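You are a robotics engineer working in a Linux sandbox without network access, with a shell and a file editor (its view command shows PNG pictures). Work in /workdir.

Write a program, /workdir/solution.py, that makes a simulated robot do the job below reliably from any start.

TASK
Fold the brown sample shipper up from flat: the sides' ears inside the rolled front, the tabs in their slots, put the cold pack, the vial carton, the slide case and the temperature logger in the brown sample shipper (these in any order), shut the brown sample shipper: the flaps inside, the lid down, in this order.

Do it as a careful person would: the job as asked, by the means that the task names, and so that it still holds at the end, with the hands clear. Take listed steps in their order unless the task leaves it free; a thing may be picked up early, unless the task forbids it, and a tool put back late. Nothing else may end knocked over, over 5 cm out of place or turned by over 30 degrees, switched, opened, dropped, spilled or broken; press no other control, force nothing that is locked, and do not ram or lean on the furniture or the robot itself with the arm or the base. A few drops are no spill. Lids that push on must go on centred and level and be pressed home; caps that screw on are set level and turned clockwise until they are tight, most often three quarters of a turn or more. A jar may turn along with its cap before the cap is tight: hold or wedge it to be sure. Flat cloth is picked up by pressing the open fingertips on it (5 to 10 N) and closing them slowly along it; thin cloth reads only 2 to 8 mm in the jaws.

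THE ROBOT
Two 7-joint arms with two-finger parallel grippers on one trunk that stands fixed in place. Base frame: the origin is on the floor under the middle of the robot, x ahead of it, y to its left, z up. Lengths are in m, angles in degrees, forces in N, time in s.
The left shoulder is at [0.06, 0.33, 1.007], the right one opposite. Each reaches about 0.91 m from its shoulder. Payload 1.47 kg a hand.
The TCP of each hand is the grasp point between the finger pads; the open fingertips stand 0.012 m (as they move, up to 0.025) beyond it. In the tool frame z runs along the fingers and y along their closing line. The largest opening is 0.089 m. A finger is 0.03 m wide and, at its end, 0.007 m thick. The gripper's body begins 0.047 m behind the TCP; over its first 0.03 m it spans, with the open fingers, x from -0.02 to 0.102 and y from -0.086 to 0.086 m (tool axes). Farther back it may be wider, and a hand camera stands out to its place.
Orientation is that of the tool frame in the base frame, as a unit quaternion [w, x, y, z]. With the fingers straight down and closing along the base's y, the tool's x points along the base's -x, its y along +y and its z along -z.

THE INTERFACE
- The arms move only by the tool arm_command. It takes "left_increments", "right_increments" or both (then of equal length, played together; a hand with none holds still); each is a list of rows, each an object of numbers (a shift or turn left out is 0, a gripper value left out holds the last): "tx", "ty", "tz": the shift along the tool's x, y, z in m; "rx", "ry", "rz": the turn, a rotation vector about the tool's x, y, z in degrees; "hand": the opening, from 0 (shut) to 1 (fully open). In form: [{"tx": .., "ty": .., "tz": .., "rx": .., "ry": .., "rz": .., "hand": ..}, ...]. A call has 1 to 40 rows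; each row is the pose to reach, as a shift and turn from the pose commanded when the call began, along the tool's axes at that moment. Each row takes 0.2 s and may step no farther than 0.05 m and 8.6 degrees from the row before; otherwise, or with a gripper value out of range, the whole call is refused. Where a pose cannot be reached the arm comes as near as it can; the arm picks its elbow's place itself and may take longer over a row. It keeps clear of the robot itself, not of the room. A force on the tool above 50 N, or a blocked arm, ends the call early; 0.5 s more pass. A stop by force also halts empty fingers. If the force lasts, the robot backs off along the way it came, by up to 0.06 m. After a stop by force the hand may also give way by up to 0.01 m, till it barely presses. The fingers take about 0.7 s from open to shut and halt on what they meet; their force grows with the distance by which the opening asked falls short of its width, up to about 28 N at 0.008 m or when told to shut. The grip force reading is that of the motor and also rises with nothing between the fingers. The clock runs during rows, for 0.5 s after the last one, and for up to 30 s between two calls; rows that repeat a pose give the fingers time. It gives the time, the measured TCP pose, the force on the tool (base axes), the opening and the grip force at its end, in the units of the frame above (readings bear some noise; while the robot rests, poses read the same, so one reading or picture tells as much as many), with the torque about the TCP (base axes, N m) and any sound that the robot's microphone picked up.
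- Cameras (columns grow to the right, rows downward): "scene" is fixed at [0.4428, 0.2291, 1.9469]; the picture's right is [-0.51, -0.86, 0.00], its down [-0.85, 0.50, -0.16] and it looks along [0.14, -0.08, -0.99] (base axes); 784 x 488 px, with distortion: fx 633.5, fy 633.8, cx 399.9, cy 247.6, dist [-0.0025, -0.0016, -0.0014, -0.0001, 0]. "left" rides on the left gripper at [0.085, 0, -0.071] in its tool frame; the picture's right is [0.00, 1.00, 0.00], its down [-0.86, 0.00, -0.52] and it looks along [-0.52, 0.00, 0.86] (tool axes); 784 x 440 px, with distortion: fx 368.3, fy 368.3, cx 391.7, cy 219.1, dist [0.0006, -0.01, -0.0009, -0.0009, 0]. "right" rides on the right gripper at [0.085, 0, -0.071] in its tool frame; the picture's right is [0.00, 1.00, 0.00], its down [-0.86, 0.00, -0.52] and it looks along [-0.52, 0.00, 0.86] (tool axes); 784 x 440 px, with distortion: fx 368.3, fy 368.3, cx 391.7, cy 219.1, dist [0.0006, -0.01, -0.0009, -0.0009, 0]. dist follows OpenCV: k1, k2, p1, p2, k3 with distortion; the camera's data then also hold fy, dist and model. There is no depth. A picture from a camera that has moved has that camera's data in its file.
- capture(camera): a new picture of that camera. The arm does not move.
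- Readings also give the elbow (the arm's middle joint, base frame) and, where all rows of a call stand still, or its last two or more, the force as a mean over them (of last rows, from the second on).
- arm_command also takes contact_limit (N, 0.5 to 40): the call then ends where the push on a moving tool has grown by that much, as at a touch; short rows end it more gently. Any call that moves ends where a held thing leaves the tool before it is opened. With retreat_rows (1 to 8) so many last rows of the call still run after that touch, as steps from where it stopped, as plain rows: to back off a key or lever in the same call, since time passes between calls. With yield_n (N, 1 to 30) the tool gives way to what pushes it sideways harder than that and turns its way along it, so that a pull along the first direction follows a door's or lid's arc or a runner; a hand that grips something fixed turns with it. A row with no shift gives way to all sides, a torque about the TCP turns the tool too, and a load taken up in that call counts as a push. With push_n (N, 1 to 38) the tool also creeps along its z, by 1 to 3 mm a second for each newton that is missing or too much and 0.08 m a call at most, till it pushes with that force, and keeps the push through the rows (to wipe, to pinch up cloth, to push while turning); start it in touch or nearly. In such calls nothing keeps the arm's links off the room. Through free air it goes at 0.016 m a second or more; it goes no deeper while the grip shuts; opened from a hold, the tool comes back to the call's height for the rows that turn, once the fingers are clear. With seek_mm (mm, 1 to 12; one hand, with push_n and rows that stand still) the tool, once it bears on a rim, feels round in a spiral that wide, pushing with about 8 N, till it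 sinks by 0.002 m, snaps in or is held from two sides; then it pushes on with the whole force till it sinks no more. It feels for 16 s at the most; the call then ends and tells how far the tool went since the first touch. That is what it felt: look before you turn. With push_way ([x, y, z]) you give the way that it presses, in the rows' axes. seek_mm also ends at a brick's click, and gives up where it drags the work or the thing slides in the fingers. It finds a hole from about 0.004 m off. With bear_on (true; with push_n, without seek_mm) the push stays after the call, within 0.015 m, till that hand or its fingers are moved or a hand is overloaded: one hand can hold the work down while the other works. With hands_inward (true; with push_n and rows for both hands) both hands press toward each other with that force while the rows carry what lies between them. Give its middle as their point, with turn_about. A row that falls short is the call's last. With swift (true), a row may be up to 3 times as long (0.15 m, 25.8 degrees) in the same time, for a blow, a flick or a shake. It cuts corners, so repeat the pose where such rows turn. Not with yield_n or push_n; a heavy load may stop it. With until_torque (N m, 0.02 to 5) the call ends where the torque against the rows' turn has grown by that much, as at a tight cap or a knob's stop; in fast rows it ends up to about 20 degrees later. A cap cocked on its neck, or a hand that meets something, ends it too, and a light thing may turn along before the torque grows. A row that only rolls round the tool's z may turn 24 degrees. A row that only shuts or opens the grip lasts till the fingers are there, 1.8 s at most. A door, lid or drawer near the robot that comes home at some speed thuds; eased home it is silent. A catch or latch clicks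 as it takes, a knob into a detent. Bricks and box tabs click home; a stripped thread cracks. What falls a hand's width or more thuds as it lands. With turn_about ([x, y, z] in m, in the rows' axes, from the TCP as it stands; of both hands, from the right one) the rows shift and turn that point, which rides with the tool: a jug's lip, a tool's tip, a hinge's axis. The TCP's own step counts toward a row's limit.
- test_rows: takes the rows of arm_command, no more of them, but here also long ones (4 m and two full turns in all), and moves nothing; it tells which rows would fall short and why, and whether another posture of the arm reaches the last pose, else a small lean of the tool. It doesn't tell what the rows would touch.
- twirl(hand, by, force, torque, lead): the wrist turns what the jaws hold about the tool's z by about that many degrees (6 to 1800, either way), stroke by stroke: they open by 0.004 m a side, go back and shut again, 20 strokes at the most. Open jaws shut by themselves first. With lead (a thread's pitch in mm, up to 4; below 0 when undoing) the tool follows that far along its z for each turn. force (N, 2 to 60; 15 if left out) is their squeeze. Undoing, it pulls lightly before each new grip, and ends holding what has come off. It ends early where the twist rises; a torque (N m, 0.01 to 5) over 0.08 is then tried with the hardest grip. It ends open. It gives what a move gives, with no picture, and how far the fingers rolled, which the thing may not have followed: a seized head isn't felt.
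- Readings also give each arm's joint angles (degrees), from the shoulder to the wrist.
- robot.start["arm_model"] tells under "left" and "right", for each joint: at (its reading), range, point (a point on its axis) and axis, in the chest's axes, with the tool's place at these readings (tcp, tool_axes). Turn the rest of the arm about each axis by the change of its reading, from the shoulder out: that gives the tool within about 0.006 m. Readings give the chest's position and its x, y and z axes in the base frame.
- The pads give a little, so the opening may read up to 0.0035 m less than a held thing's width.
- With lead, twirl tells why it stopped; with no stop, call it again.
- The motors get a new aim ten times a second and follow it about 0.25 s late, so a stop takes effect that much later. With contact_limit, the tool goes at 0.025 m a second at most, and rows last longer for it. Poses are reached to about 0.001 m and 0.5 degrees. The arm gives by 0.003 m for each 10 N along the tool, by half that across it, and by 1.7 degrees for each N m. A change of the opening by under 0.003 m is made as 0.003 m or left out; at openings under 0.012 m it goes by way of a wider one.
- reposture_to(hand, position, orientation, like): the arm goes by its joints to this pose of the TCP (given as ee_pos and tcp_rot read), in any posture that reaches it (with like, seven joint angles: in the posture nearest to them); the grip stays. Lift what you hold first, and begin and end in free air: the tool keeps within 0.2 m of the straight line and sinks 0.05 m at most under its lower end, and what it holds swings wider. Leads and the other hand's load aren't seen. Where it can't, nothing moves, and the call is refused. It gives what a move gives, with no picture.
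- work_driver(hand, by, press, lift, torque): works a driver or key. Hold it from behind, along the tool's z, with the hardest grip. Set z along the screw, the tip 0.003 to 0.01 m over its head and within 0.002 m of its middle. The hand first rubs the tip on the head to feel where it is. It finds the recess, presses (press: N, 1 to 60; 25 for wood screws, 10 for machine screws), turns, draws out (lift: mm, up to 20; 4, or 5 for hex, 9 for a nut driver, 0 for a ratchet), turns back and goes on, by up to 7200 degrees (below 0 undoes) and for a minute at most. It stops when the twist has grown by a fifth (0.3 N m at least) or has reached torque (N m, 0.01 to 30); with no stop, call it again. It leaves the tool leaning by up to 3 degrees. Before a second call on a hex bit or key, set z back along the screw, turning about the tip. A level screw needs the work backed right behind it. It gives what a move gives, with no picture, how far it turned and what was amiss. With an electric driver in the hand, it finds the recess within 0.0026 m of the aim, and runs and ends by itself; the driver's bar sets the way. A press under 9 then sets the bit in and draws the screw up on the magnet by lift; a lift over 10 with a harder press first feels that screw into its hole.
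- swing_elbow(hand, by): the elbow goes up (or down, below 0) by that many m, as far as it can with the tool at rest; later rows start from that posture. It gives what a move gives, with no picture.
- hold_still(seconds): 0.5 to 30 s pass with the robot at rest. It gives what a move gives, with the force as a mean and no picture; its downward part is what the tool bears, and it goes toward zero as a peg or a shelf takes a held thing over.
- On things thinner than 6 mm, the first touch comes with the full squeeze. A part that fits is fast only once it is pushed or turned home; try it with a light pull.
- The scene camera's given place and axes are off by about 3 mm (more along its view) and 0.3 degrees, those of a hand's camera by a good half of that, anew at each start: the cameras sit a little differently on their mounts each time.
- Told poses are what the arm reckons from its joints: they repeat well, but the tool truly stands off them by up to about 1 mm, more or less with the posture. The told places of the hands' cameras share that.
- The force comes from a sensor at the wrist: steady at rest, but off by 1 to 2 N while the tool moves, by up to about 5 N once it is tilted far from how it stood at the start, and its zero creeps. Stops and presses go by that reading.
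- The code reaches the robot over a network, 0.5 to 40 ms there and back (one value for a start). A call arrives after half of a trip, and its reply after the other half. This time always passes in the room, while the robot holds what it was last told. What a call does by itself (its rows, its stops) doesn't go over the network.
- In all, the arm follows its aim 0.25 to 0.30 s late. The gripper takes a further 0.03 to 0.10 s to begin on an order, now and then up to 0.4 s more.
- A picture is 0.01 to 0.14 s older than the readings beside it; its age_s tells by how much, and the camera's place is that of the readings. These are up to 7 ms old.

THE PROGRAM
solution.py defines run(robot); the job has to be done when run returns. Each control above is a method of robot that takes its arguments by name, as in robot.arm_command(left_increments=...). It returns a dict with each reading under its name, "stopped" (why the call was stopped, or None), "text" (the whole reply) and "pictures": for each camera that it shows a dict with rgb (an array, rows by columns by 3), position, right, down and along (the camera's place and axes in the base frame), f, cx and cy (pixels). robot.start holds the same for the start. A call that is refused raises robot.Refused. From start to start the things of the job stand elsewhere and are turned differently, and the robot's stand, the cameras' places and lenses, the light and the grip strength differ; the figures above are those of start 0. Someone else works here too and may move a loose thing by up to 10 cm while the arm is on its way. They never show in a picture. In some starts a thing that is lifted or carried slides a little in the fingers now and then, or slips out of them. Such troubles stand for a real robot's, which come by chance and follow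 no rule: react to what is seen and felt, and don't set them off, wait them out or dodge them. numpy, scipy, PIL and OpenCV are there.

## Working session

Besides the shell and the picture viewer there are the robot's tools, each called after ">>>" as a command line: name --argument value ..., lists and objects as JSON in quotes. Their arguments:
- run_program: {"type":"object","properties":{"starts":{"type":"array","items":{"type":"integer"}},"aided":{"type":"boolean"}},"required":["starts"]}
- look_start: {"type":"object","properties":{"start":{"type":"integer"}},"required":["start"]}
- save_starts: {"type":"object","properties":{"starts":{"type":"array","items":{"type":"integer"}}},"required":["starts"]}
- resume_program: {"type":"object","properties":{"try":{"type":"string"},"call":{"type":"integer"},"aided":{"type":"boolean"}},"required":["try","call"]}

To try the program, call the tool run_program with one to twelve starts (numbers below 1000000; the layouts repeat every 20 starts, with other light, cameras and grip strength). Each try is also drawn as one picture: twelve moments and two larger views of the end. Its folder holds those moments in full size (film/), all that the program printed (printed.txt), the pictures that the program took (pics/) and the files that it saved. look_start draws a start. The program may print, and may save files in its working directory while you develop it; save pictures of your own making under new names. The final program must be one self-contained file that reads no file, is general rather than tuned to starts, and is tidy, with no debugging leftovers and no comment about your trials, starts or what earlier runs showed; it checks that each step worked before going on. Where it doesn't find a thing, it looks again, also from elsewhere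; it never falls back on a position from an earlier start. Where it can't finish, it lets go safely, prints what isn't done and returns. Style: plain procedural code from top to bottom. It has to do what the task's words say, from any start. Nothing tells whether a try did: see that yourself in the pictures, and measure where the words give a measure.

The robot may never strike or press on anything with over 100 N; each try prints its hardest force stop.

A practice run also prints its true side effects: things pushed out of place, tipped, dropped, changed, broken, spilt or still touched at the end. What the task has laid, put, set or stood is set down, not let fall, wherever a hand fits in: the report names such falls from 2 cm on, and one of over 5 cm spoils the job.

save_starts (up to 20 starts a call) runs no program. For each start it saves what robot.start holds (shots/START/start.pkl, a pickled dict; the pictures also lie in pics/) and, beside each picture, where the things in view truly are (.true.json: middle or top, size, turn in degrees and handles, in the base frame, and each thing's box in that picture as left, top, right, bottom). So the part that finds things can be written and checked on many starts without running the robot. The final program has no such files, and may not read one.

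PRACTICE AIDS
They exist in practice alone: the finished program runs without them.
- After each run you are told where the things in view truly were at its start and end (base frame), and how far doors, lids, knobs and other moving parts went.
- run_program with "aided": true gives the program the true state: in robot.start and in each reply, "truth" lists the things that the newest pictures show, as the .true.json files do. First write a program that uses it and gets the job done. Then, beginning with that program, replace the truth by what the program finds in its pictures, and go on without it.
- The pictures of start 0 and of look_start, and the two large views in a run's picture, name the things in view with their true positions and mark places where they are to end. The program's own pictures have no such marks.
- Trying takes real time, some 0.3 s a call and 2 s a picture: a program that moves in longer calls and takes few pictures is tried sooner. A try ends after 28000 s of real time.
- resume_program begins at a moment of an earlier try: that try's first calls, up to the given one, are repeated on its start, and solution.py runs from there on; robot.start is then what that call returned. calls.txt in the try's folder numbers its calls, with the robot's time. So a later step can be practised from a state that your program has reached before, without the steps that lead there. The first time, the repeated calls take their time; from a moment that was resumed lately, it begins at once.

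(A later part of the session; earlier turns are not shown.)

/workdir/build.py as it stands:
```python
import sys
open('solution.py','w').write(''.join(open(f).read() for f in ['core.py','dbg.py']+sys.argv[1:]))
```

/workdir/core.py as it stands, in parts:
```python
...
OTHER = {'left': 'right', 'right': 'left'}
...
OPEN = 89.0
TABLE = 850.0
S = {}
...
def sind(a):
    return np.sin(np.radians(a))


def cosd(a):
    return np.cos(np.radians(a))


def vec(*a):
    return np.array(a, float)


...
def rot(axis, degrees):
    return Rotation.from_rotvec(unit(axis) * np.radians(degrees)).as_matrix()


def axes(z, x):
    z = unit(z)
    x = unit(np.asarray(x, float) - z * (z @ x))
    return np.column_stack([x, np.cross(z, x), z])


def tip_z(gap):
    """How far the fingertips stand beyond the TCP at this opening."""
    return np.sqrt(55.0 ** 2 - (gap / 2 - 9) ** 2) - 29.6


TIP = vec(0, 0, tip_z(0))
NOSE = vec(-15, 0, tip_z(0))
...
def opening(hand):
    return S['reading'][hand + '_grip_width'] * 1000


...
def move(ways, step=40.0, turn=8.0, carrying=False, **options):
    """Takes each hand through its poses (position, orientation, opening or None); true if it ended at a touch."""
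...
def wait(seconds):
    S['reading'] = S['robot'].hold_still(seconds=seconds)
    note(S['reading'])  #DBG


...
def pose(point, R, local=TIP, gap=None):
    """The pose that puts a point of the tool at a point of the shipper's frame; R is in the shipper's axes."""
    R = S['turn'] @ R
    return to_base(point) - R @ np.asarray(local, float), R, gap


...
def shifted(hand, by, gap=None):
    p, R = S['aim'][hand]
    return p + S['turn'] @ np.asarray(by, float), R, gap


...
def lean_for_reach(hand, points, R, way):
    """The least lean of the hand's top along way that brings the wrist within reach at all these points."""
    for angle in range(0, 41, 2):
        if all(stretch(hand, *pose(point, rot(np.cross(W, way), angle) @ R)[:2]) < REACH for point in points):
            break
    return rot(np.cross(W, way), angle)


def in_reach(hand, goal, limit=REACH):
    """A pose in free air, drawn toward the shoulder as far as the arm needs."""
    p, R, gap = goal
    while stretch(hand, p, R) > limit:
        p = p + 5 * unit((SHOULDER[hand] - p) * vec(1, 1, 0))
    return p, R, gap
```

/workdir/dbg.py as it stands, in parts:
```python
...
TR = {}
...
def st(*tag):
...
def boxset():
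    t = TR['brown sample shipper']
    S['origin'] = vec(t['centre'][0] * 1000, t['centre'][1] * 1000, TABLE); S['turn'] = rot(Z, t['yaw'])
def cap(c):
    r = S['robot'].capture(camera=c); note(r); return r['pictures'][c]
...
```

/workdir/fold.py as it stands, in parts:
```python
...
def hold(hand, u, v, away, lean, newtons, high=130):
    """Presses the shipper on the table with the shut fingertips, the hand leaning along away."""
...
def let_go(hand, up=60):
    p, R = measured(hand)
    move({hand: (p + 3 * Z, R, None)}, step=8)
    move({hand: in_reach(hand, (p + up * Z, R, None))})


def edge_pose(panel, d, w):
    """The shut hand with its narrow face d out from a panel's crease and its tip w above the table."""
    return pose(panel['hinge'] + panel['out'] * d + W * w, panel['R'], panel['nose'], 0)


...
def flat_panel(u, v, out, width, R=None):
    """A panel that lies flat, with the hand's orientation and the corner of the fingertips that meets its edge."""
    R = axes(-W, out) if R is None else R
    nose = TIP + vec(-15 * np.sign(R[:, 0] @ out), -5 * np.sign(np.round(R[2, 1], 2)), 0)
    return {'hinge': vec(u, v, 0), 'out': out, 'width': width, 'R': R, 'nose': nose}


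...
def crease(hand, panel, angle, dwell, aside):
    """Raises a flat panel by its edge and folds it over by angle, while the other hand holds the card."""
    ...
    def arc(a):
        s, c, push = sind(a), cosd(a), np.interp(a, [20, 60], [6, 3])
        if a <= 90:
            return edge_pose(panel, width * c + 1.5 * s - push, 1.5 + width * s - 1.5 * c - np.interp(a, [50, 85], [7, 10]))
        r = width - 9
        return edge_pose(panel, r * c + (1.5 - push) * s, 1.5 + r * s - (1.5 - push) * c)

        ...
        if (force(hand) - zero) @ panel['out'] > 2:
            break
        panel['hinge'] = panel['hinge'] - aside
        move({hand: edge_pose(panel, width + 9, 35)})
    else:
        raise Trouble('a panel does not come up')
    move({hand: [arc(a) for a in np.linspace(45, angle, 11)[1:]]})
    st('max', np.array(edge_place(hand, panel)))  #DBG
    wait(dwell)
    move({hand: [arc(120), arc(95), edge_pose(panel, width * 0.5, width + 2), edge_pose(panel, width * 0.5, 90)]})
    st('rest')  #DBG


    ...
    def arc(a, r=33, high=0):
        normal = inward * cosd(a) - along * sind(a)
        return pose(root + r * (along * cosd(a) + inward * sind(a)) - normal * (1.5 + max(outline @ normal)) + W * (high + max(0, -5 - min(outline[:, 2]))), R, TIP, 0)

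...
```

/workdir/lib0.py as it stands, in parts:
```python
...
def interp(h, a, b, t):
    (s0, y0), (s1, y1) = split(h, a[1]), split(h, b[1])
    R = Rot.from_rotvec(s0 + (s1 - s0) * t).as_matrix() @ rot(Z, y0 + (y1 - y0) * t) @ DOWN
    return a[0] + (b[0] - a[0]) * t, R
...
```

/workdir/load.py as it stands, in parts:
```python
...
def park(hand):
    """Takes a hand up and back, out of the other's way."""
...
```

```bash
cd /workdir
python3 - <<'E'
s=open('fold.py').read()
s=s.replace("""    wait(dwell)
    move({hand: [arc(120), arc(95), edge_pose""","""    if dwell:
        wait(dwell)
    move({hand: [arc(a) for a in (120, 95) if a < angle] + [edge_pose""")
s=s.replace("edge_pose(panel, width * 0.5, width + 2), edge_pose(panel, width * 0.5, 90)]})","edge_pose(panel, width * 0.5, width + 2), in_reach(hand, edge_pose(panel, width * 0.5, 90))]})")
open('fold.py','w').write(s)
E
cat > lid.py <<'E'


def side_pose(side, high, gap, tilt=0):
    """The right fingers astride a side; tilt turns them with the shipper about its front edge."""
    R = rot(U, 25) @ axes(-W, -V)
    return pose(vec(0, -93, 0) + rot(U, tilt) @ (vec(76.5 * side, 103, 28) - high * R[:, 2]), rot(U, tilt) @ R, (0, 0, tip_z(3)), gap)


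def take_side(side):
    move({'right': [in_reach('right', side_pose(side, 100, 26)), side_pose(side, 35, 26), side_pose(side, 0, 26)]})
    move({'right': side_pose(side, 0, 0)})
    st('side', opening('right'))  #DBG


def slide_shipper():
    """Draws the shipper to the right, square to the robot, where both hands have room at the lid."""
    take_side(-1)
    S['origin'], S['turn'] = vec(S['origin'][0], max(S['origin'][1] - 300, -100), TABLE), np.eye(3)
    move({'right': side_pose(-1, 0, 0)}, step=15, turn=2)
    move({'right': side_pose(-1, 0, 26)})
    move({'right': in_reach('right', side_pose(-1, 70, 26))})
    st('slid')  #DBG


def lid_axes(a):
    """The lid's hinge, its direction and its outer normal when it has swung by a from flat."""
    wall = min(90, max(0.6 * a, a - 11))
    return vec(0, 91.5 + 45 * cosd(wall), 1.5 + 45 * sind(wall)), vec(0, cosd(a), sind(a)), vec(0, sind(a), -cosd(a))


def lid_pose(a, push=0):
    """The left fingers behind the lid."""
    hinge, along, normal = lid_axes(a)
    R = rot(U, -np.interp(a, [90, 170], [40, 10])) @ axes(-W, -V)
    if a < 50:
        return pose(hinge + 173 * along + 1.5 * normal, R, TIP + vec(15, 0, -22), 0)
    return pose(hinge + 151 * along + normal * (1.5 + 15 * abs(R[:, 0] @ normal) - push), R, TIP, 0)


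def wing_pose(hand, a, fold, off=0, squeeze=0):
    """The fingers on a wing's outer face, or off it by so much, when the wing is folded by that angle."""
    hinge, along, normal = lid_axes(a)
    out = U if hand == 'right' else -U
    R = rot(U, 25 if hand == 'right' else -10) @ rot(np.cross(W, out), 3) @ axes(-W, out)
    corner = min((NOSE + vec(0, y * side, z) for side in (-1, 1) for y, z in ((5, 0), (12, -7))), key=lambda p: R @ p @ normal)
    face = out * sind(fold) + normal * cosd(fold)
    point = hinge + 138 * along + 71.5 * out + 24 * (out * cosd(fold) - normal * sind(fold)) + (1.5 + off) * face
    return pose(point - squeeze * out, R, corner, 0)


def raise_lid():
    take_side(1)
    R = rot(U, -40) @ axes(-W, -V)
    move({'left': [pose((0, 360, 120), R, TIP, 0), pose((0, 345, 13), R, TIP, 0)]})
    move({'right': side_pose(1, 0, 0, 7)}, step=6, turn=2)
    st('tilt', TR['brown sample shipper lid flap']['centre'])  #DBG
    move({'left': pose((0, 295, 13), R, TIP, 0)}, step=15)
    move({'right': side_pose(1, 0, 0, 0), 'left': lid_pose(14)}, step=6, turn=2)
    move({'left': [lid_pose(a) for a in (20, 30, 40, 49, 60, 70, 80, 90, 100, 106)]}, step=20)
    st('lid')  #DBG
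    wait(2)
    move({'right': side_pose(1, 0, 26)})
    move({'right': [side_pose(1, 28, 26), shifted('right', (55, -45, 35), 0)]})
    st('free')  #DBG
    move({'left': [lid_pose(a) for a in (115, 124, 133)]}, step=15)
    st('lid')  #DBG


def tuck_wings():
    rest = 50
    move({'right': [wing_pose('right', 133, rest, 45), wing_pose('right', 133, rest, 12)]})
    move({'right': wing_pose('right', 134, rest)}, step=5)
    st('right on')  #DBG
    move({'left': [lid_pose(133, -30), wing_pose('left', 133, rest, 60), wing_pose('left', 133, rest, 12)]})
    st('left near')  #DBG
    move({'left': wing_pose('left', 134, rest)}, step=5)
    st('left on')  #DBG
    for fold, squeeze in ((60, 0.5), (70, 1.5), (80, 2.5), (90, 3.5), (92, 4.5)):
        move({hand: wing_pose(hand, 134, fold, 0, squeeze) for hand in OTHER}, step=3)
        st('fold', fold)  #DBG
    for a in (140, 146, 152, 158, 163, 167):
        move({hand: wing_pose(hand, a, 92, 0, 4.5) for hand in OTHER}, step=8)
        st('lower', a)  #DBG
    wait(2)
    move({hand: wing_pose(hand, 167, 92, 15) for hand in OTHER}, step=8)
    st('off')  #DBG
    move({hand: shifted(hand, 60 * W) for hand in OTHER})
    park('right'); cap('scene'); st('parked')


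def press_lid():
    move({'left': [lid_pose(165, -40), lid_pose(165, -5)]})
    for a in (168, 172, 176, 180):
        move({'left': lid_pose(a)}, step=6)
        st('lid', a)  #DBG
    for push in (3, 6):
        move({'left': lid_pose(180, push)})
        st('push', push)  #DBG
    wait(4)
    let_go('left', 100); st('up')
    park('left'); wait(10); cap('scene'); st('free')
E
cat > j2.py <<'E'
def air(hand, *goals):
    move({hand: [in_reach(hand, pose(point, axes(-W, camera), gap=0)) for point, camera in goals]})
def job():
    cap('scene'); boxset()
    slide_shipper(); cap('scene'); boxset()
    hold('right', 25, 215, -V, 40, 29); cap('scene'); boxset()
    air('left', ((-130, 260, 200), -U))
    crease('left', flat_panel(-71.5, 235, -U, 37), 96, 0, 0 * V); boxset()
    air('left', ((-50, 330, 130), -U), ((110, 330, 130), -U))
    let_go('right', 20); boxset()
    hold('right', -15, 195, -V, 40, 29, high=20); boxset()
    crease('left', flat_panel(71.5, 220, U, 37, rot(U, -30) @ axes(-W, -U)), 96, 0, 20 * V); boxset()
    air('left', ((0, 380, 130), V))
    crease('left', flat_panel(0, 309.5, V, 36), 170, 5, 0 * V); boxset()
    let_go('right', 100); cap('scene'); boxset()
    raise_lid()
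    tuck_wings()
    press_lid()
E
python3 build.py fold.py load.py lid.py j2.py
```

```text
(no output)
```

>>> resume_program --try "runs/036_start13" --call 192 --aided true

```text
start 13: the program ran to its end; ended at 505 s after 127 calls; force stops 0; side effects: none; picture: runs/040_start13/film.png
truly, at the start (base frame, m): brown sample shipper middle [0.384, 0.196, 0.851], turned -15.0 degrees; cold pack middle [0.33, -0.074, 0.858], turned -94.0 degrees; brown sample shipper inside top [0.384, 0.197, 0.853], turned -15.0 degrees; vial carton middle [0.413, -0.09, 0.861], turned 83.0 degrees; slide case middle [0.478, -0.104, 0.858], turned -74.0 degrees; temperature logger middle [0.54, -0.138, 0.858], turned -92.0 degrees; brown sample shipper right side middle [0.48, 0.169, 0.851], turned to 0.0 degrees (shut 90.0, open 0.0); brown sample shipper back wall middle [0.414, 0.306, 0.851], turned to -0.0 degrees (shut 90.0, open 0.0); brown sample shipper right back ear middle [0.509, 0.279, 0.851], turned to 0.0 degrees (shut 90.0, open 0.0); brown sample shipper front wall middle [0.354, 0.085, 0.851], turned to -0.0 degrees (shut 90.0, open 0.0); brown sample shipper left side middle [0.288, 0.222, 0.851], turned to 0.0 degrees (shut 90.0, open 0.0); brown sample shipper right front ear middle [0.449, 0.057, 0.851], turned to -0.0 degrees (shut 90.0, open 0.0); brown sample shipper wall top middle [0.347, 0.06, 0.851], turned to 0.0 degrees (shut 90.0, open 0.0); glass vial middle [0.67, 0.186, 0.943], turned -99.0 degrees; glass vial middle [0.67, 0.202, 0.943], turned -86.0 degrees; glass vial middle [0.67, 0.17, 0.943], turned -62.0 degrees
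truly, at the end (base frame, m): brown sample shipper middle [0.378, -0.194, 0.851], turned 2.0 degrees; cold pack middle [0.349, -0.157, 0.861], turned -89.0 degrees; brown sample shipper inside top [0.378, -0.192, 0.853], turned 2.0 degrees; vial carton middle [0.408, -0.145, 0.864], turned 91.0 degrees; slide case middle [0.409, -0.22, 0.861], turned -89.0 degrees; temperature logger middle [0.347, -0.232, 0.861], turned -89.0 degrees; brown sample shipper wall top middle [0.38, -0.282, 0.897], turned to 88.6 degrees (shut 90.0, open 0.0); brown sample shipper left front ear middle [0.332, -0.283, 0.874], turned to 89.6 degrees (shut 90.0, open 0.0); brown sample shipper front wall middle [0.38, -0.286, 0.874], turned to 89.3 degrees (shut 90.0, open 0.0); brown sample shipper inner wall middle [0.38, -0.278, 0.874], turned to 90.5 degrees (shut 90.0, open 0.0); brown sample shipper left side middle [0.301, -0.196, 0.874], turned to 89.4 degrees (shut 90.0, open 0.0); thumb nut middle [0.351, -0.453, 0.876], turned -90.0 degrees; brown sample shipper lid flap middle [0.37, 0.061, 0.991], turned to 100.8 degrees (shut 90.0, open 0.0); purple vial middle [0.351, -0.495, 0.876], turned -90.0 degrees; thumb nut middle [0.435, -0.453, 0.876], turned -90.0 degrees; red vial middle [0.393, -0.495, 0.876], turned -90.0 degrees
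truly, parts that move: brown sample shipper right side turns from 90 (shut) to 0 (open) degrees: 0 at the start, 0 to 89.4 on the way, 89.4 at the end; brown sample shipper back wall turns from 90 (shut) to 0 (open) degrees: -0 at the start, -1.9 to 90.7 on the way, 36.1 at the end; brown sample shipper right back ear turns from 90 (shut) to 0 (open) degrees: 0 at the start, 0 to 94.7 on the way, 94.5 at the end; brown sample shipper front wall turns from 90 (shut) to 0 (open) degrees: -0 at the start, -0 to 89.4 on the way, 89.3 at the end; brown sample shipper left side turns from 90 (shut) to 0 (open) degrees: 0 at the start, 0 to 89.6 on the way, 89.4 at the end; brown sample shipper right front ear turns from 90 (shut) to 0 (open) degrees: -0 at the start, -0 to 89.6 on the way, 89.6 at the end; brown sample shipper wall top turns from 90 (shut) to 0 (open) degrees: 0 at the start, 0 to 88.8 on the way, 88.6 at the end; brown sample shipper left back ear turns from 90 (shut) to 0 (open) degrees: 93.7 at the start, 93.6 to 93.7 on the way, 93.6 at the end
```

```bash
cd /workdir; cat runs/040_start13/log.txt; tail -4 runs/040_start13/calls.txt
```

```text
310.7 side 3.2 L(-0 -0 0) R(-0 -0 0) LS=90 RS=89 RFe=90 LBe=94 RBe=95 FW=89 WT=89 IW=90
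317.6 slid L(-0 0 0) R(0 -0 0)  | (1 -2) 0.0 
328.7 hold L(-0 -0 0) R(-3 -3 30) 
336.1 push 35 -2.0 37.7 -0.4 -0.3 L(-7 -2 4) R(1 -1 28) 
337.2 push 30.0 -1.3 37.4 -0.5 -0.3 L(-21 -2 10) R(8 2 25) 
338.2 push 30.0 1.7 36.8 -0.5 -0.3 L(-15 -3 1) R(12 3 24) 
338.9 push 28.1 1.3 36.8 -0.6 -0.3 L(-20 -2 4) R(12 3 24) 
339.9 lift 2.1 L(-16 -3 -1) R(11 2 24) LW=4
340.8 lift 5.8 L(-16 -1 -2) R(12 2 24) LW=10 | (-2 0) -1.0 
341.8 lift 10.1 L(-18 0 -2) R(12 2 24) LW=16 | (-2 0) -1.0 
342.7 lift 16.4 L(-15 0 0) R(12 2 25) LW=27 | (-2 0) -1.0 
346.4 free L(-0 -0 0) R(-1 -3 30) LW=9 | (-2 0) -1.0 
347.8 in L(-13 -0 4) R(0 -2 29)  | (-2 0) -1.0 
349.1 45 L(-11 2 0) R(2 -1 28) LW=39 | (-2 1) -1.0 
351.7 max [-1.4 29.2] L(-6 -0 2) R(2 -1 28) LW=93 | (-2 1) -1.0 
353.0 rest L(-0 -0 -0) R(2 -1 28) LW=45 | (-2 1) -1.0 
362.5 hold L(-0 -0 -0) R(-4 -4 28) 
367.3 push 35 -3.5 38.0 -0.4 -0.5 L(6 -2 3) R(-9 -6 30) 
368.5 push 30.0 -5.6 37.9 -0.5 -0.5 L(12 -2 3) R(-14 -8 32) 
369.4 push 27.0 -6.7 37.9 -0.4 -0.5 L(17 -4 5) R(-15 -6 32) 
370.2 push 26.6 -6.1 37.9 -0.5 -0.5 L(18 -4 3) R(-15 -6 32) 
371.1 lift 1.1 L(18 -3 -0) R(-15 -5 32) RW=2
372.1 lift 5.2 L(17 -2 -1) R(-14 -5 32) RW=9
373.0 lift 9.9 L(17 -2 -2) R(-14 -5 31) RW=16
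373.9 lift 15.2 L(16 -1 0) R(-14 -5 31) RW=26
378.0 free L(-0 0 -0) R(-2 1 26) RW=9
379.3 in L(10 -3 1) R(-3 2 26) RW=12
380.7 45 L(8 -1 -1) R(-3 2 26) RW=44
383.2 max [-1.7 31. ] L(4 0 1) R(-3 1 27) RW=95
384.6 rest L(-0 0 -0) R(-3 2 26) RW=46
396.5 push 34 -2.0 36.7 -0.3 -0.4 L(-1 9 5) R(-5 -4 29) 
397.6 push 29.3 -1.4 36.7 -0.3 -0.4 L(1 20 4) R(-8 -14 33) 
398.4 lift 0.9 L(2 17 -0) R(-8 -14 33) FL=2
399.3 lift 6.4 L(2 16 -0) R(-8 -14 33) FL=10
400.3 lift 11.6 L(2 17 2) R(-8 -14 33) FL=19
401.2 lift 18.0 L(-0 17 6) R(-7 -14 32) FL=30
405.1 free L(-0 -0 0) R(-4 -4 29) FL=11
406.4 in L(-0 14 2) R(-4 -5 29) 
407.8 45 L(-2 8 3) R(-4 -5 29) FL=46
410.4 max [-27.9   6.1] L(-0 -1 3) R(-4 -4 28) FL=172
417.6 rest L(-0 -0 -0) R(-3 -4 28) FL=101
426.7 side 3.2 L(-0 -0 -0) R(0 0 0) 
434.1 tilt [0.385, 0.206, 0.905] L(-0 -0 -0) R(-0 -1 -0) BW=-2 | (0 -2) 0.0 7
441.4 lid L(0 1 0) R(0 -1 -0) BW=91 LID=14
446.3 free L(-0 0 0) R(1 -0 1)  | (0 -4) 1.0 
448.1 lid L(-0 -0 -0) R(0 -0 0) LID=7 | (-2 -96) 0.0 
452.5 right on L(-0 0 -0) R(1 -1 1) RW=50 | (-7 -97) 1.0 
456.3 left near L(-0 -0 0) R(0 -0 0) BW=36 LID=0 RW=46 | (-8 -98) 2.0 
457.4 left on L(-0 -0 -0) R(0 -1 0)  | (-8 -98) 2.0 
458.4 fold 60 L(-0 -0 -0) R(0 -0 0)  | (-8 -98) 2.0 
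459.3 fold 70 L(-0 -0 -0) R(0 -1 1)  | (-8 -98) 2.0 
460.3 fold 80 L(-0 -0 0) R(0 -0 0)  | (-8 -98) 2.0 
461.2 fold 90 L(-0 -0 0) R(0 -0 1)  | (-8 -98) 2.0 
462.0 fold 92 L(-0 -0 -0) R(0 -0 0)  | (-8 -98) 2.0 
462.9 lower 140 L(-0 -0 0) R(-0 -0 1)  | (-8 -98) 2.0 
463.9 lower 146 L(-0 -0 0) R(0 -0 1)  | (-8 -98) 2.0 
465.0 lower 152 L(-0 -0 -0) R(0 -0 1)  | (-8 -98) 2.0 
465.9 lower 158 L(-0 -0 0) R(0 -0 0)  | (-8 -98) 2.0 
466.9 lower 163 L(-0 -0 0) R(0 -0 0)  | (-8 -98) 2.0 
467.8 lower 167 L(-0 -0 -0) R(0 -1 0)  | (-8 -98) 2.0 
471.5 off L(-0 -0 -0) R(0 -0 0)  | (-8 -98) 2.0 
475.8 parked L(0 -0 -0) R(0 -0 0)  | (-8 -98) 2.0 
480.3 lid 168 L(0 -0 -0) R(0 -1 0)  | (-8 -98) 2.0 
481.2 lid 172 L(-0 -0 0) R(0 -0 1)  | (-8 -98) 2.0 
482.1 lid 176 L(0 -0 0) R(0 -0 1)  | (-8 -98) 2.0 
483.1 lid 180 L(-0 -0 -0) R(0 -0 0)  | (-8 -98) 2.0 
483.8 push 3 L(-0 -0 -0) R(0 -0 0)  | (-8 -98) 2.0 
484.6 push 6 L(-0 -0 -0) R(0 -0 0)  | (-8 -98) 2.0 
491.0 up L(0 -0 0) R(0 -0 0)  | (-8 -98) 2.0 
504.9 free L(-0 -0 0) R(0 -0 0)  | (-8 -98) 2.0 
504.9 end L(-0 -0 0) R(0 -0 0) LS=89? RS=89? LFe=90? RFe=90? LBe=94? RBe=94? FW=89? WT=89? IW=90? BW=36? LID=0? LW=45? RW=46? FL=101? | (-8 -98) 2.0 
316 504.9 s capture
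317 505.0 s capture
318 505.0 s capture
319 505.1 s capture
```

```bash
cd /workdir
python3 - <<'E'
s=open('lid.py').read()
a=s.index('def side_pose'); b=s.index('def slide_shipper')
s=s[:a]+'''def side_pose(side, v, high, gap, tilt=0):
    """The right fingers astride a side; tilt turns them with the shipper about its front edge."""
    R = rot(U, 30) @ axes(-W, -V)
    return pose(vec(0, -93, 0) + rot(U, tilt) @ (vec(76.5 * side, 93 + v, 28) - high * R[:, 2]), rot(U, tilt) @ R, (0, 0, tip_z(3)), gap)


def take_side(side, v):
    move({'right': [in_reach('right', side_pose(side, v, 100, 26)), side_pose(side, v, 35, 26), side_pose(side, v, 0, 26)]})
    move({'right': side_pose(side, v, 0, 0)})
    st('side', opening('right'))  #DBG


'''+s[b:]
s=s.replace("take_side(-1)","take_side(-1, 0)").replace("side_pose(-1, ","side_pose(-1, 0, ")
a=s.index('def lid_pose')
s=s[:a]+'''def touching(point, normal, R):
    """The pose in which the shut fingertips just touch a plane, near this point of it."""
    outline = np.array([(x, y * side, z) for x in (-15, 15) for side in (-1, 1) for y, z in ((5, 0), (12, -7))]) @ R.T
    return pose(point - normal * min(outline @ normal), R, TIP, 0)


def lid_pose(a, push=0):
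    """The left fingers behind the lid."""
    hinge, along, normal = lid_axes(a)
    if a < 50:
        return pose(hinge + 173 * along + 1.5 * normal, rot(U, -40) @ axes(-W, -V), TIP + vec(15, 0, -22), 0)
    late = np.interp(a, [100, 130], [0, 1])
    R = rot(U, 30 * late - 40) @ rot(W, -90 * late) @ axes(-W, -V)
    return touching(hinge + (151 - 11 * late) * along - 45 * late * U + (1.5 - push) * normal, normal, R)


def wing_pose(hand, a, fold, off=0, squeeze=0, r=24):
    """The fingers on a wing's outer face, r from its crease, when the wing is folded by that angle."""
    hinge, along, normal = lid_axes(a)
    out = U if hand == 'right' else -U
    R = rot(U, 25 if hand == 'right' else -10) @ rot(np.cross(W, out), 3) @ axes(-W, out)
    corner = min((NOSE + vec(0, y * side, z) for side in (-1, 1) for y, z in ((5, 0), (12, -7))), key=lambda p: R @ p @ normal)
    face = out * sind(fold) + normal * cosd(fold)
    point = hinge + 138 * along + 71.5 * out + r * (out * cosd(fold) - normal * sind(fold)) + (1.5 + off) * face
    return pose(point - squeeze * out, R, corner, 0)


def raise_lid():
    take_side(1, 15)
    R = rot(U, -40) @ axes(-W, -V)
    move({'left': [pose((0, 360, 120), R, TIP, 0), pose((0, 345, 13), R, TIP, 0)]})
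    move({'right': side_pose(1, 15, 0, 0, 7)}, step=6, turn=2)
    st('tilt', TR['brown sample shipper lid flap']['centre'])  #DBG
    move({'left': pose((0, 295, 13), R, TIP, 0)}, step=15)
    move({'right': side_pose(1, 15, 0, 0), 'left': lid_pose(12)}, step=6, turn=2)
    move({'right': side_pose(1, 15, 0, 16)})
    move({'right': side_pose(1, -45, 0, 16)}, step=20)
    move({'right': side_pose(1, -45, 0, 0)})
    st('regrip')  #DBG
    move({'left': [lid_pose(a) for a in (20, 30, 40, 49, 60, 70, 80, 90, 100, 110, 120, 130, 136)]}, step=20)
    st('lid')  #DBG
    wait(2)
    move({'right': side_pose(1, -45, 0, 20)})
    move({'right': side_pose(1, -45, 40, 20)}, step=15)
    move({'right': [shifted('right', (60, -10, 10), 0), wing_pose('right', 134, 46, 40)]})
    st('free')  #DBG
    move({'left': lid_pose(148)}, step=10)
    wait(3)
    st('over')  #DBG
    move({'left': lid_pose(134)}, step=10)
    st('lid')  #DBG


def tuck_wings():
    rest = 46
    move({'right': wing_pose('right', 134, rest, 1)}, step=10)
    st('right on')  #DBG
    move({'left': [wing_pose('left', 134, 0, r=-5), wing_pose('left', 134, rest / 2, r=0), wing_pose('left', 134, rest)]}, step=8)
    st('left on')  #DBG
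    for fold, squeeze in ((58, 0.5), (70, 1.5), (80, 2.5), (90, 3.5), (92, 4.5)):
        move({hand: wing_pose(hand, 134, fold, 0, squeeze) for hand in OTHER}, step=3)
        st('fold', fold)  #DBG
    for a in (140, 146, 152, 158, 163, 167):
        move({hand: wing_pose(hand, a, 92, 0, 4.5) for hand in OTHER}, step=8)
        st('lower', a)  #DBG
    wait(2)
    move({hand: wing_pose(hand, 167, 92, 15) for hand in OTHER}, step=8)
    st('off')  #DBG
    move({hand: shifted(hand, 60 * W) for hand in OTHER})
    park('right'); cap('scene'); st('parked')


'''+s[s.index('def press_lid'):]
open('lid.py','w').write(s)
E
cat > j2.py <<'E'
def job():
    cap('scene'); boxset()
    raise_lid()
    tuck_wings()
    press_lid()
E
python3 build.py fold.py load.py lid.py j2.py; grep -E " 4(19|2[0-3])\." runs/040_start13/calls.txt
```

```text
271 419.9 s arm_command
272 419.9 s capture
```

>>> resume_program --try "runs/040_start13" --call 271 --aided true

```text
start 13: the program ran to its end; ended at 511 s after 52 calls; force stops 0; side effects: none; picture: runs/041_start13/film.png
truly, at the start (base frame, m): brown sample shipper middle [0.384, 0.196, 0.851], turned -15.0 degrees; cold pack middle [0.33, -0.074, 0.858], turned -94.0 degrees; brown sample shipper inside top [0.384, 0.197, 0.853], turned -15.0 degrees; vial carton middle [0.413, -0.09, 0.861], turned 83.0 degrees; slide case middle [0.478, -0.104, 0.858], turned -74.0 degrees; temperature logger middle [0.54, -0.138, 0.858], turned -92.0 degrees; brown sample shipper right side middle [0.48, 0.169, 0.851], turned to 0.0 degrees (shut 90.0, open 0.0); brown sample shipper back wall middle [0.414, 0.306, 0.851], turned to -0.0 degrees (shut 90.0, open 0.0); brown sample shipper right back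 ear middle [0.509, 0.279, 0.851], turned to 0.0 degrees (shut 90.0, open 0.0); brown sample shipper front wall middle [0.354, 0.085, 0.851], turned to -0.0 degrees (shut 90.0, open 0.0); brown sample shipper left side middle [0.288, 0.222, 0.851], turned to 0.0 degrees (shut 90.0, open 0.0); brown sample shipper right front ear middle [0.449, 0.057, 0.851], turned to -0.0 degrees (shut 90.0, open 0.0); brown sample shipper wall top middle [0.347, 0.06, 0.851], turned to 0.0 degrees (shut 90.0, open 0.0); glass vial middle [0.67, 0.186, 0.943], turned -99.0 degrees; glass vial middle [0.67, 0.202, 0.943], turned -86.0 degrees; glass vial middle [0.67, 0.17, 0.943], turned -62.0 degrees
truly, at the end (base frame, m): brown sample shipper middle [0.386, -0.102, 0.851], turned 0.0 degrees; cold pack middle [0.358, -0.066, 0.861], turned -91.0 degrees; brown sample shipper inside top [0.386, -0.1, 0.853], turned 0.0 degrees; vial carton middle [0.418, -0.055, 0.864], turned 91.0 degrees; slide case middle [0.417, -0.13, 0.861], turned -90.0 degrees; temperature logger middle [0.354, -0.14, 0.861], turned -90.0 degrees; brown sample shipper wall top middle [0.386, -0.191, 0.897], turned to 87.7 degrees (shut 90.0, open 0.0); thumb nut middle [0.351, -0.453, 0.876], turned -90.0 degrees; brown sample shipper front wall middle [0.386, -0.194, 0.874], turned to 89.4 degrees (shut 90.0, open 0.0); brown sample shipper inner wall middle [0.386, -0.187, 0.875], turned to 91.4 degrees (shut 90.0, open 0.0); brown sample shipper lid flap middle [0.386, 0.041, 1.051], turned to 94.1 degrees (shut 90.0, open 0.0); purple vial middle [0.351, -0.495, 0.876], turned -90.0 degrees; thumb nut middle [0.435, -0.453, 0.876], turned -90.0 degrees; brown sample shipper left lid wing middle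 [0.296, 0.044, 0.966], turned to -5.3 degrees (shut 90.0, open 0.0); red vial middle [0.393, -0.495, 0.876], turned -90.0 degrees; thermometer middle [0.519, -0.453, 0.904], turned -90.0 degrees
truly, parts that move: brown sample shipper right side turns from 90 (shut) to 0 (open) degrees: 0 at the start, 0 to 89.5 on the way, 89 at the end; brown sample shipper back wall turns from 90 (shut) to 0 (open) degrees: -0 at the start, -1.9 to 90.8 on the way, 79.8 at the end; brown sample shipper right back ear turns from 90 (shut) to 0 (open) degrees: 0 at the start, 0 to 94.9 on the way, 94.8 at the end; brown sample shipper front wall turns from 90 (shut) to 0 (open) degrees: -0 at the start, -0 to 89.4 on the way, 89.4 at the end; brown sample shipper left side turns from 90 (shut) to 0 (open) degrees: 0 at the start, 0 to 89.6 on the way, 89 at the end; brown sample shipper right front ear turns from 90 (shut) to 0 (open) degrees: -0 at the start, -0 to 89.6 on the way, 89.6 at the end; brown sample shipper wall top turns from 90 (shut) to 0 (open) degrees: 0 at the start, 0 to 88.8 on the way, 87.7 at the end; brown sample shipper left back ear turns from 90 (shut) to 0 (open) degrees: 93.7 at the start, 93.6 to 104.2 on the way, 93.9 at the end
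```

```bash
cd /workdir; cat runs/041_start13/log.txt; tail -4 runs/041_start13/calls.txt
```

```text
426.8 side 3.2 L(0 -0 -0) R(0 -0 0) LS=90 RS=89 RFe=90 LBe=94 RBe=95 FW=89 WT=89 IW=90 LW=45? RW=46? FL=101
434.1 tilt [0.386, 0.206, 0.905] L(-0 -0 -0) R(0 0 0) BW=-2 | (0 -2) 0.0 7
439.9 regrip L(0 0 -0) R(0 -1 0) BW=6? LID=6
446.6 lid L(-0 1 0) R(0 -1 1) LID=45 | (0 -2) 0.0 
454.7 free L(-0 -0 0) R(0 -1 0) BW=91 | (0 -2) 0.0 
459.6 over L(0 0 2) R(0 -0 0) LBe=98 LID=56 LW=34 RW=35 | (0 -4) 1.0 
460.9 lid L(-0 -0 0) R(0 -1 0) LBe=94 BW=88 LID=46 | (0 -4) 1.0 
462.3 right on L(0 0 0) R(-0 -1 1)  | (0 -4) 1.0 
464.9 left on L(-0 -0 0) R(-0 -0 1) LW=38 RW=38 | (0 -4) 1.0 
466.0 fold 58 L(-0 0 0) R(1 -0 0) LW=41 | (1 -4) 1.0 
466.9 fold 70 L(-0 -0 0) R(1 -0 1) LID=49 | (1 -4) 1.0 
467.9 fold 80 L(-1 -0 0) R(0 -0 1) LID=51 | (1 -4) 1.0 
468.8 fold 90 L(-5 0 1) R(5 -0 -0)  | (0 -6) 2.0 
469.6 fold 92 L(-7 -0 1) R(7 0 -0)  | (0 -6) 2.0 
470.5 lower 140 L(-7 0 3) R(8 -0 1) LBe=100 LID=57 LW=33 RW=33 | (0 -7) 2.0 
471.5 lower 146 L(-7 -2 3) R(8 -0 2) LBe=104 LID=63 LW=22 RW=22 | (-1 -6) 2.0 
472.4 lower 152 L(-6 -2 3) R(8 -0 2) LID=70 LW=13 RW=13 | (-1 -6) 2.0 
473.4 lower 158 L(0 -0 0) R(1 -0 3) LID=77 LW=4 RW=3 | (2 -5) 2.0 
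474.3 lower 163 L(1 0 4) R(-0 0 2) LID=84 LW=-8 RW=-9 | (3 -8) 0.0 
475.3 lower 167 L(3 -1 6) R(-2 0 3) LID=89 LW=-17 RW=-18 | (3 -8) 0.0 
479.0 off L(3 -1 12) R(-1 -1 7) LW=-15 RW=-16 | (-1 -8) 0.0 
483.4 parked L(-0 0 0) R(0 -0 0) LBe=94? BW=80? LID=75? LW=3? RW=1? | (0 -8) 0.0 
486.0 lid 168 L(0 -0 0) R(0 -0 0) LID=85 | (0 -7) 0.0 
486.9 lid 172 L(-0 -0 2) R(-0 -0 0) LID=88 LW=-4 RW=-4 | (0 -7) 0.0 
487.9 lid 176 L(0 -1 3) R(0 -0 0) LID=92 LW=-13 RW=-13 | (0 -7) 0.0 
488.8 lid 180 L(-0 0 6) R(-0 -0 0) LID=95 LW=-19 RW=-19 | (0 -7) 0.0 
489.5 push 3 L(-1 -0 8) R(0 -0 0) LW=-22 RW=-22 | (0 -7) 0.0 
490.3 push 6 L(-2 2 12) R(0 -0 0)  | (0 -7) 0.0 
496.7 up L(0 -0 -0) R(0 -0 0) LID=61 LW=-5 RW=-5 | (0 -6) 0.0 
510.4 free L(-0 -0 -0) R(0 -0 0) FL=94? | (0 -6) 0.0 
510.4 end L(-0 -0 -0) R(0 -0 0) LS=89 RS=89? RFe=90? LBe=94? RBe=95? FW=89? WT=88? IW=91? BW=80? LID=61? LW=-5? RW=-5? FL=94? | (0 -6) 0.0 
320 510.4 s capture
321 510.5 s capture
322 510.5 s capture
323 510.6 s capture
```

```bash
cd /workdir
python3 - <<'E'
s=open('lid.py').read()
a=s.index('def touching'); b=s.index('def raise_lid')
s=s[:a]+'''def lid_pose(a):
    """The shut left fingers behind the lid."""
    hinge, along, normal = lid_axes(a)
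    R = rot(U, -42) @ axes(-W, -V)
    if a < 50:
        return pose(hinge + 173 * along + 1.5 * normal, R, TIP + vec(15, 0, -22), 0)
    return pose(hinge + 151 * along + normal * (1.5 + 15 * abs(R[:, 0] @ normal)), R, TIP, 0)


def straddle_pose(a, edge, depth, push=0):
    """One left finger on the lid, the other beside its near wing: edge out from the middle and depth under the lid."""
    hinge, along, normal = lid_axes(a)
    lean = np.degrees(np.arcsin((depth + 1.5) / OPEN))
    R = rot(U, max(-46, a - 180)) @ rot(V, -lean) @ axes(-W, -V)
    point = hinge + 136 * along + (OPEN * cosd(lean) - edge) * U + normal * (1.5 + 15 * abs(R[:, 0] @ normal) - push)
    return pose(point, R, (0, np.sign(R[0, 1]) * OPEN / 2, tip_z(OPEN)), OPEN)


def far_wing_pose(a, edge, depth):
    """The shut right fingers beside the far wing: edge out from the middle and depth under the lid."""
    hinge, along, normal = lid_axes(a)
    R = rot(V, 3) @ axes(-W, U)
    R = lean_for_reach('right', [vec(120, -20, 130)], R, -V) @ R
    deepest = min(R @ vec(0, y * side, z) @ normal for side in (-1, 1) for y, z in ((5, 0), (12, -7)))
    return pose(hinge + 138 * along + edge * U - normal * (depth + deepest), R, NOSE, 0)


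'''+s[b:]
a=s.index("    move({'left': [lid_pose(a) for a in (20,")
s=s[:a]+'''    move({'left': [lid_pose(a) for a in (20, 30, 40, 49, 60, 70, 80, 90, 100)]}, step=20)
    move({'left': [straddle_pose(105, 110, -1.5), straddle_pose(110, 110, -1.5), straddle_pose(120, 105, 35), straddle_pose(134, 105, 35)]}, step=15)
    st('lid')  #DBG
    wait(3)
    move({'right': side_pose(1, -45, 0, 20)})
    move({'right': side_pose(1, -45, 40, 20)}, step=15)
    move({'right': [shifted('right', (65, -10, 10), 0), far_wing_pose(134, 125, 35), far_wing_pose(134, 105, 35)]})
    st('free')  #DBG
    cap('left'); cap('right'); cap('scene')  #DBG


def tuck_wings():
    def both(a, edge, depth, squeeze):
        return {'left': straddle_pose(a, edge - 3 - squeeze, depth), 'right': far_wing_pose(a, edge - squeeze, depth)}

    for fold, squeeze in ((46, 0), (57, 0.5), (68, 1), (79, 2), (90, 3)):
        move(both(134, 71.5 + 37 * cosd(fold) + 1.5 * sind(fold), 6 + 37 * sind(fold), squeeze), step=3)
        st('fold', fold)  #DBG
    for a in (140, 146, 152, 158):
        move(both(a, 73, 43, 3), step=8)
        st('lower', a)  #DBG
    move(both(158, 88, 43, 0), step=5)
    st('off')  #DBG
    move({'right': in_reach('right', shifted('right', (15, 0, 60)))})
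    park('right'); cap('scene'); st('parked')


def press_lid():
    for a in (163, 168, 172, 176, 180):
        move({'left': straddle_pose(a, 92, 15)}, step=6)
        st('lid', a)  #DBG
    for push in (3, 6):
        move({'left': straddle_pose(180, 92, 15, push)})
        st('push', push)  #DBG
    wait(4)
    let_go('left', 100); st('up')
    park('left'); cap('scene'); st('free'); wait(20); cap('scene'); st('free')
'''
open('lid.py','w').write(s)
E
python3 build.py fold.py load.py lid.py j2.py
```

```text
(no output)
```

>>> resume_program --try "runs/040_start13" --call 271 --aided true

```text
start 13: the program ran to its end; ended at 511 s after 49 calls; force stops 0; side effects: none; picture: runs/042_start13/film.png
truly, at the start (base frame, m): brown sample shipper middle [0.384, 0.196, 0.851], turned -15.0 degrees; cold pack middle [0.33, -0.074, 0.858], turned -94.0 degrees; brown sample shipper inside top [0.384, 0.197, 0.853], turned -15.0 degrees; vial carton middle [0.413, -0.09, 0.861], turned 83.0 degrees; slide case middle [0.478, -0.104, 0.858], turned -74.0 degrees; temperature logger middle [0.54, -0.138, 0.858], turned -92.0 degrees; brown sample shipper right side middle [0.48, 0.169, 0.851], turned to 0.0 degrees (shut 90.0, open 0.0); brown sample shipper back wall middle [0.414, 0.306, 0.851], turned to -0.0 degrees (shut 90.0, open 0.0); brown sample shipper right back ear middle [0.509, 0.279, 0.851], turned to 0.0 degrees (shut 90.0, open 0.0); brown sample shipper front wall middle [0.354, 0.085, 0.851], turned to -0.0 degrees (shut 90.0, open 0.0); brown sample shipper left side middle [0.288, 0.222, 0.851], turned to 0.0 degrees (shut 90.0, open 0.0); brown sample shipper right front ear middle [0.449, 0.057, 0.851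], turned to -0.0 degrees (shut 90.0, open 0.0); brown sample shipper wall top middle [0.347, 0.06, 0.851], turned to 0.0 degrees (shut 90.0, open 0.0); glass vial middle [0.67, 0.186, 0.943], turned -99.0 degrees; glass vial middle [0.67, 0.202, 0.943], turned -86.0 degrees; glass vial middle [0.67, 0.17, 0.943], turned -62.0 degrees
truly, at the end (base frame, m): brown sample shipper inside top [0.385, -0.1, 0.853], turned -1.0 degrees; brown sample shipper wall top middle [0.384, -0.19, 0.897], turned to 88.5 degrees (shut 90.0, open 0.0); thumb nut middle [0.351, -0.453, 0.876], turned -90.0 degrees; brown sample shipper front wall middle [0.384, -0.193, 0.874], turned to 89.3 degrees (shut 90.0, open 0.0); brown sample shipper inner wall middle [0.384, -0.186, 0.874], turned to 90.6 degrees (shut 90.0, open 0.0); purple vial middle [0.351, -0.495, 0.876], turned -90.0 degrees; thumb nut middle [0.435, -0.453, 0.876], turned -90.0 degrees; red vial middle [0.393, -0.495, 0.876], turned -90.0 degrees; thermometer middle [0.519, -0.453, 0.904], turned -90.0 degrees; brown sample shipper left lid wing middle [0.312, -0.099, 0.876], turned to 87.5 degrees (shut 90.0, open 0.0); brown sample shipper left side middle [0.308, -0.101, 0.874], turned to 89.4 degrees (shut 90.0, open 0.0); brown sample shipper lid middle [0.385, -0.097, 0.894], turned to 91.1 degrees (shut 90.0, open 0.0); yellow vial middle [0.435, -0.495, 0.876], turned -90.0 degrees; blue vial middle [0.393, -0.537, 0.876], turned -90.0 degrees; vial holder middle [0.435, -0.495, 0.888], turned -90.0 degrees; green vial middle [0.477, -0.495, 0.876], turned -90.0 degrees
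truly, parts that move: brown sample shipper right side turns from 90 (shut) to 0 (open) degrees: 0 at the start, 0 to 89.6 on the way, 89.4 at the end; brown sample shipper back wall turns from 90 (shut) to 0 (open) degrees: -0 at the start, -1.9 to 90.7 on the way, 90.7 at the end; brown sample shipper right back ear turns from 90 (shut) to 0 (open) degrees: 0 at the start, 0 to 94.6 on the way, 94.6 at the end; brown sample shipper front wall turns from 90 (shut) to 0 (open) degrees: -0 at the start, -0 to 89.4 on the way, 89.3 at the end; brown sample shipper left side turns from 90 (shut) to 0 (open) degrees: 0 at the start, 0 to 89.5 on the way, 89.4 at the end; brown sample shipper right front ear turns from 90 (shut) to 0 (open) degrees: -0 at the start, -0 to -0 on the way, -0 at the end; brown sample shipper wall top turns from 90 (shut) to 0 (open) degrees: 0 at the start, 0 to 88.6 on the way, 88.5 at the end; brown sample shipper lid flap turns from 90 (shut) to 0 (open) degrees: 100.9 at the start, 100.6 to 100.9 on the way, 100.6 at the end
```

```bash
cd /workdir; cat runs/042_start13/log.txt; tail -4 runs/042_start13/calls.txt
```

```text
426.8 side 3.2 L(-0 -0 0) R(0 -0 1) LS=90 RS=89 LBe=94 RBe=95? LW=45 RW=46 FL=101
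434.9 tilt [0.387, 0.207, 0.905] L(-0 -0 -0) R(1 -0 -0) BW=-2 | (0 -1) 0.0 7
440.6 regrip L(0 -0 -0) R(0 -0 0) BW=6 LID=5 | (-1 -2) 0.0 
448.1 lid L(-0 0 0) R(0 -1 1) BW=91 LID=42 | (-1 -2) 0.0 
457.4 free L(-0 0 0) R(0 -0 0)  | (-1 -2) 0.0 
458.9 fold 46 L(-2 0 2) R(3 -1 -1) LFe=90 FW=89 WT=88 IW=90 RW=48 | (1 -3) 0.0 
460.1 fold 57 L(-2 1 1) R(2 -1 0) LW=53 RW=62 | (2 -3) 1.0 
461.2 fold 68 L(-4 1 2) R(4 -2 0) LW=63 RW=75 | (3 -3) 0.0 
462.3 fold 79 L(-4 1 1) R(4 -2 0) LW=70 RW=90 | (5 -3) 0.0 
463.5 fold 90 L(-6 1 0) R(7 -2 1) LW=88 RW=93 | (1 -3) -1.0 
464.5 lower 140 L(-6 2 0) R(6 -2 1) LID=48 | (0 -3) -1.0 
465.5 lower 146 L(-6 2 0) R(6 -2 0) LID=54 LW=90 | (0 -3) -1.0 
466.6 lower 152 L(-5 1 0) R(6 -2 1) LID=61 | (0 -3) -1.0 
467.6 lower 158 L(-5 0 0) R(5 -1 1) LID=67 RW=91 | (-1 -3) 0.0 
468.9 off L(-0 -0 0) R(0 -0 1) LW=87 RW=87 | (0 -2) 0.0 
474.0 parked L(-0 -0 -0) R(0 -0 0)  | (0 -2) 0.0 
475.3 lid 163 L(-1 0 2) R(0 -0 0) LID=72 | (0 -4) 0.0 
476.2 lid 168 L(-0 0 1) R(0 -1 0) LID=77 | (-1 -5) -1.0 
477.2 lid 172 L(-0 0 2) R(0 -0 0) LID=81 | (-1 -5) -1.0 
478.3 lid 176 L(-1 0 2) R(0 -0 0) LID=85 | (-1 -5) -1.0 
479.2 lid 180 L(-1 1 2) R(0 -0 0) LID=89 | (-1 -5) -1.0 
480.0 push 3 L(-0 2 4) R(0 -0 0)  | (-1 -5) -1.0 
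480.7 push 6 L(-0 2 6) R(0 -0 0)  | (-1 -5) -1.0 
487.2 up L(-0 -0 0) R(-0 -0 0) LID=91 | (-1 -5) -1.0 
490.5 free L(-0 -0 0) R(0 -0 -0)  | (-1 -5) -1.0 
511.1 free L(-0 -0 0) R(0 -0 0)  | (-1 -5) -1.0 
511.1 end L(-0 -0 0) R(0 -0 0) LS=89? RS=89? LFe=90? LBe=94? RBe=95? FW=89? WT=88? IW=91? BW=91? LID=91? LW=88? RW=88? FL=101? | (-1 -5) -1.0 
317 511.1 s capture
318 511.2 s capture
319 511.2 s capture
320 511.3 s capture
```

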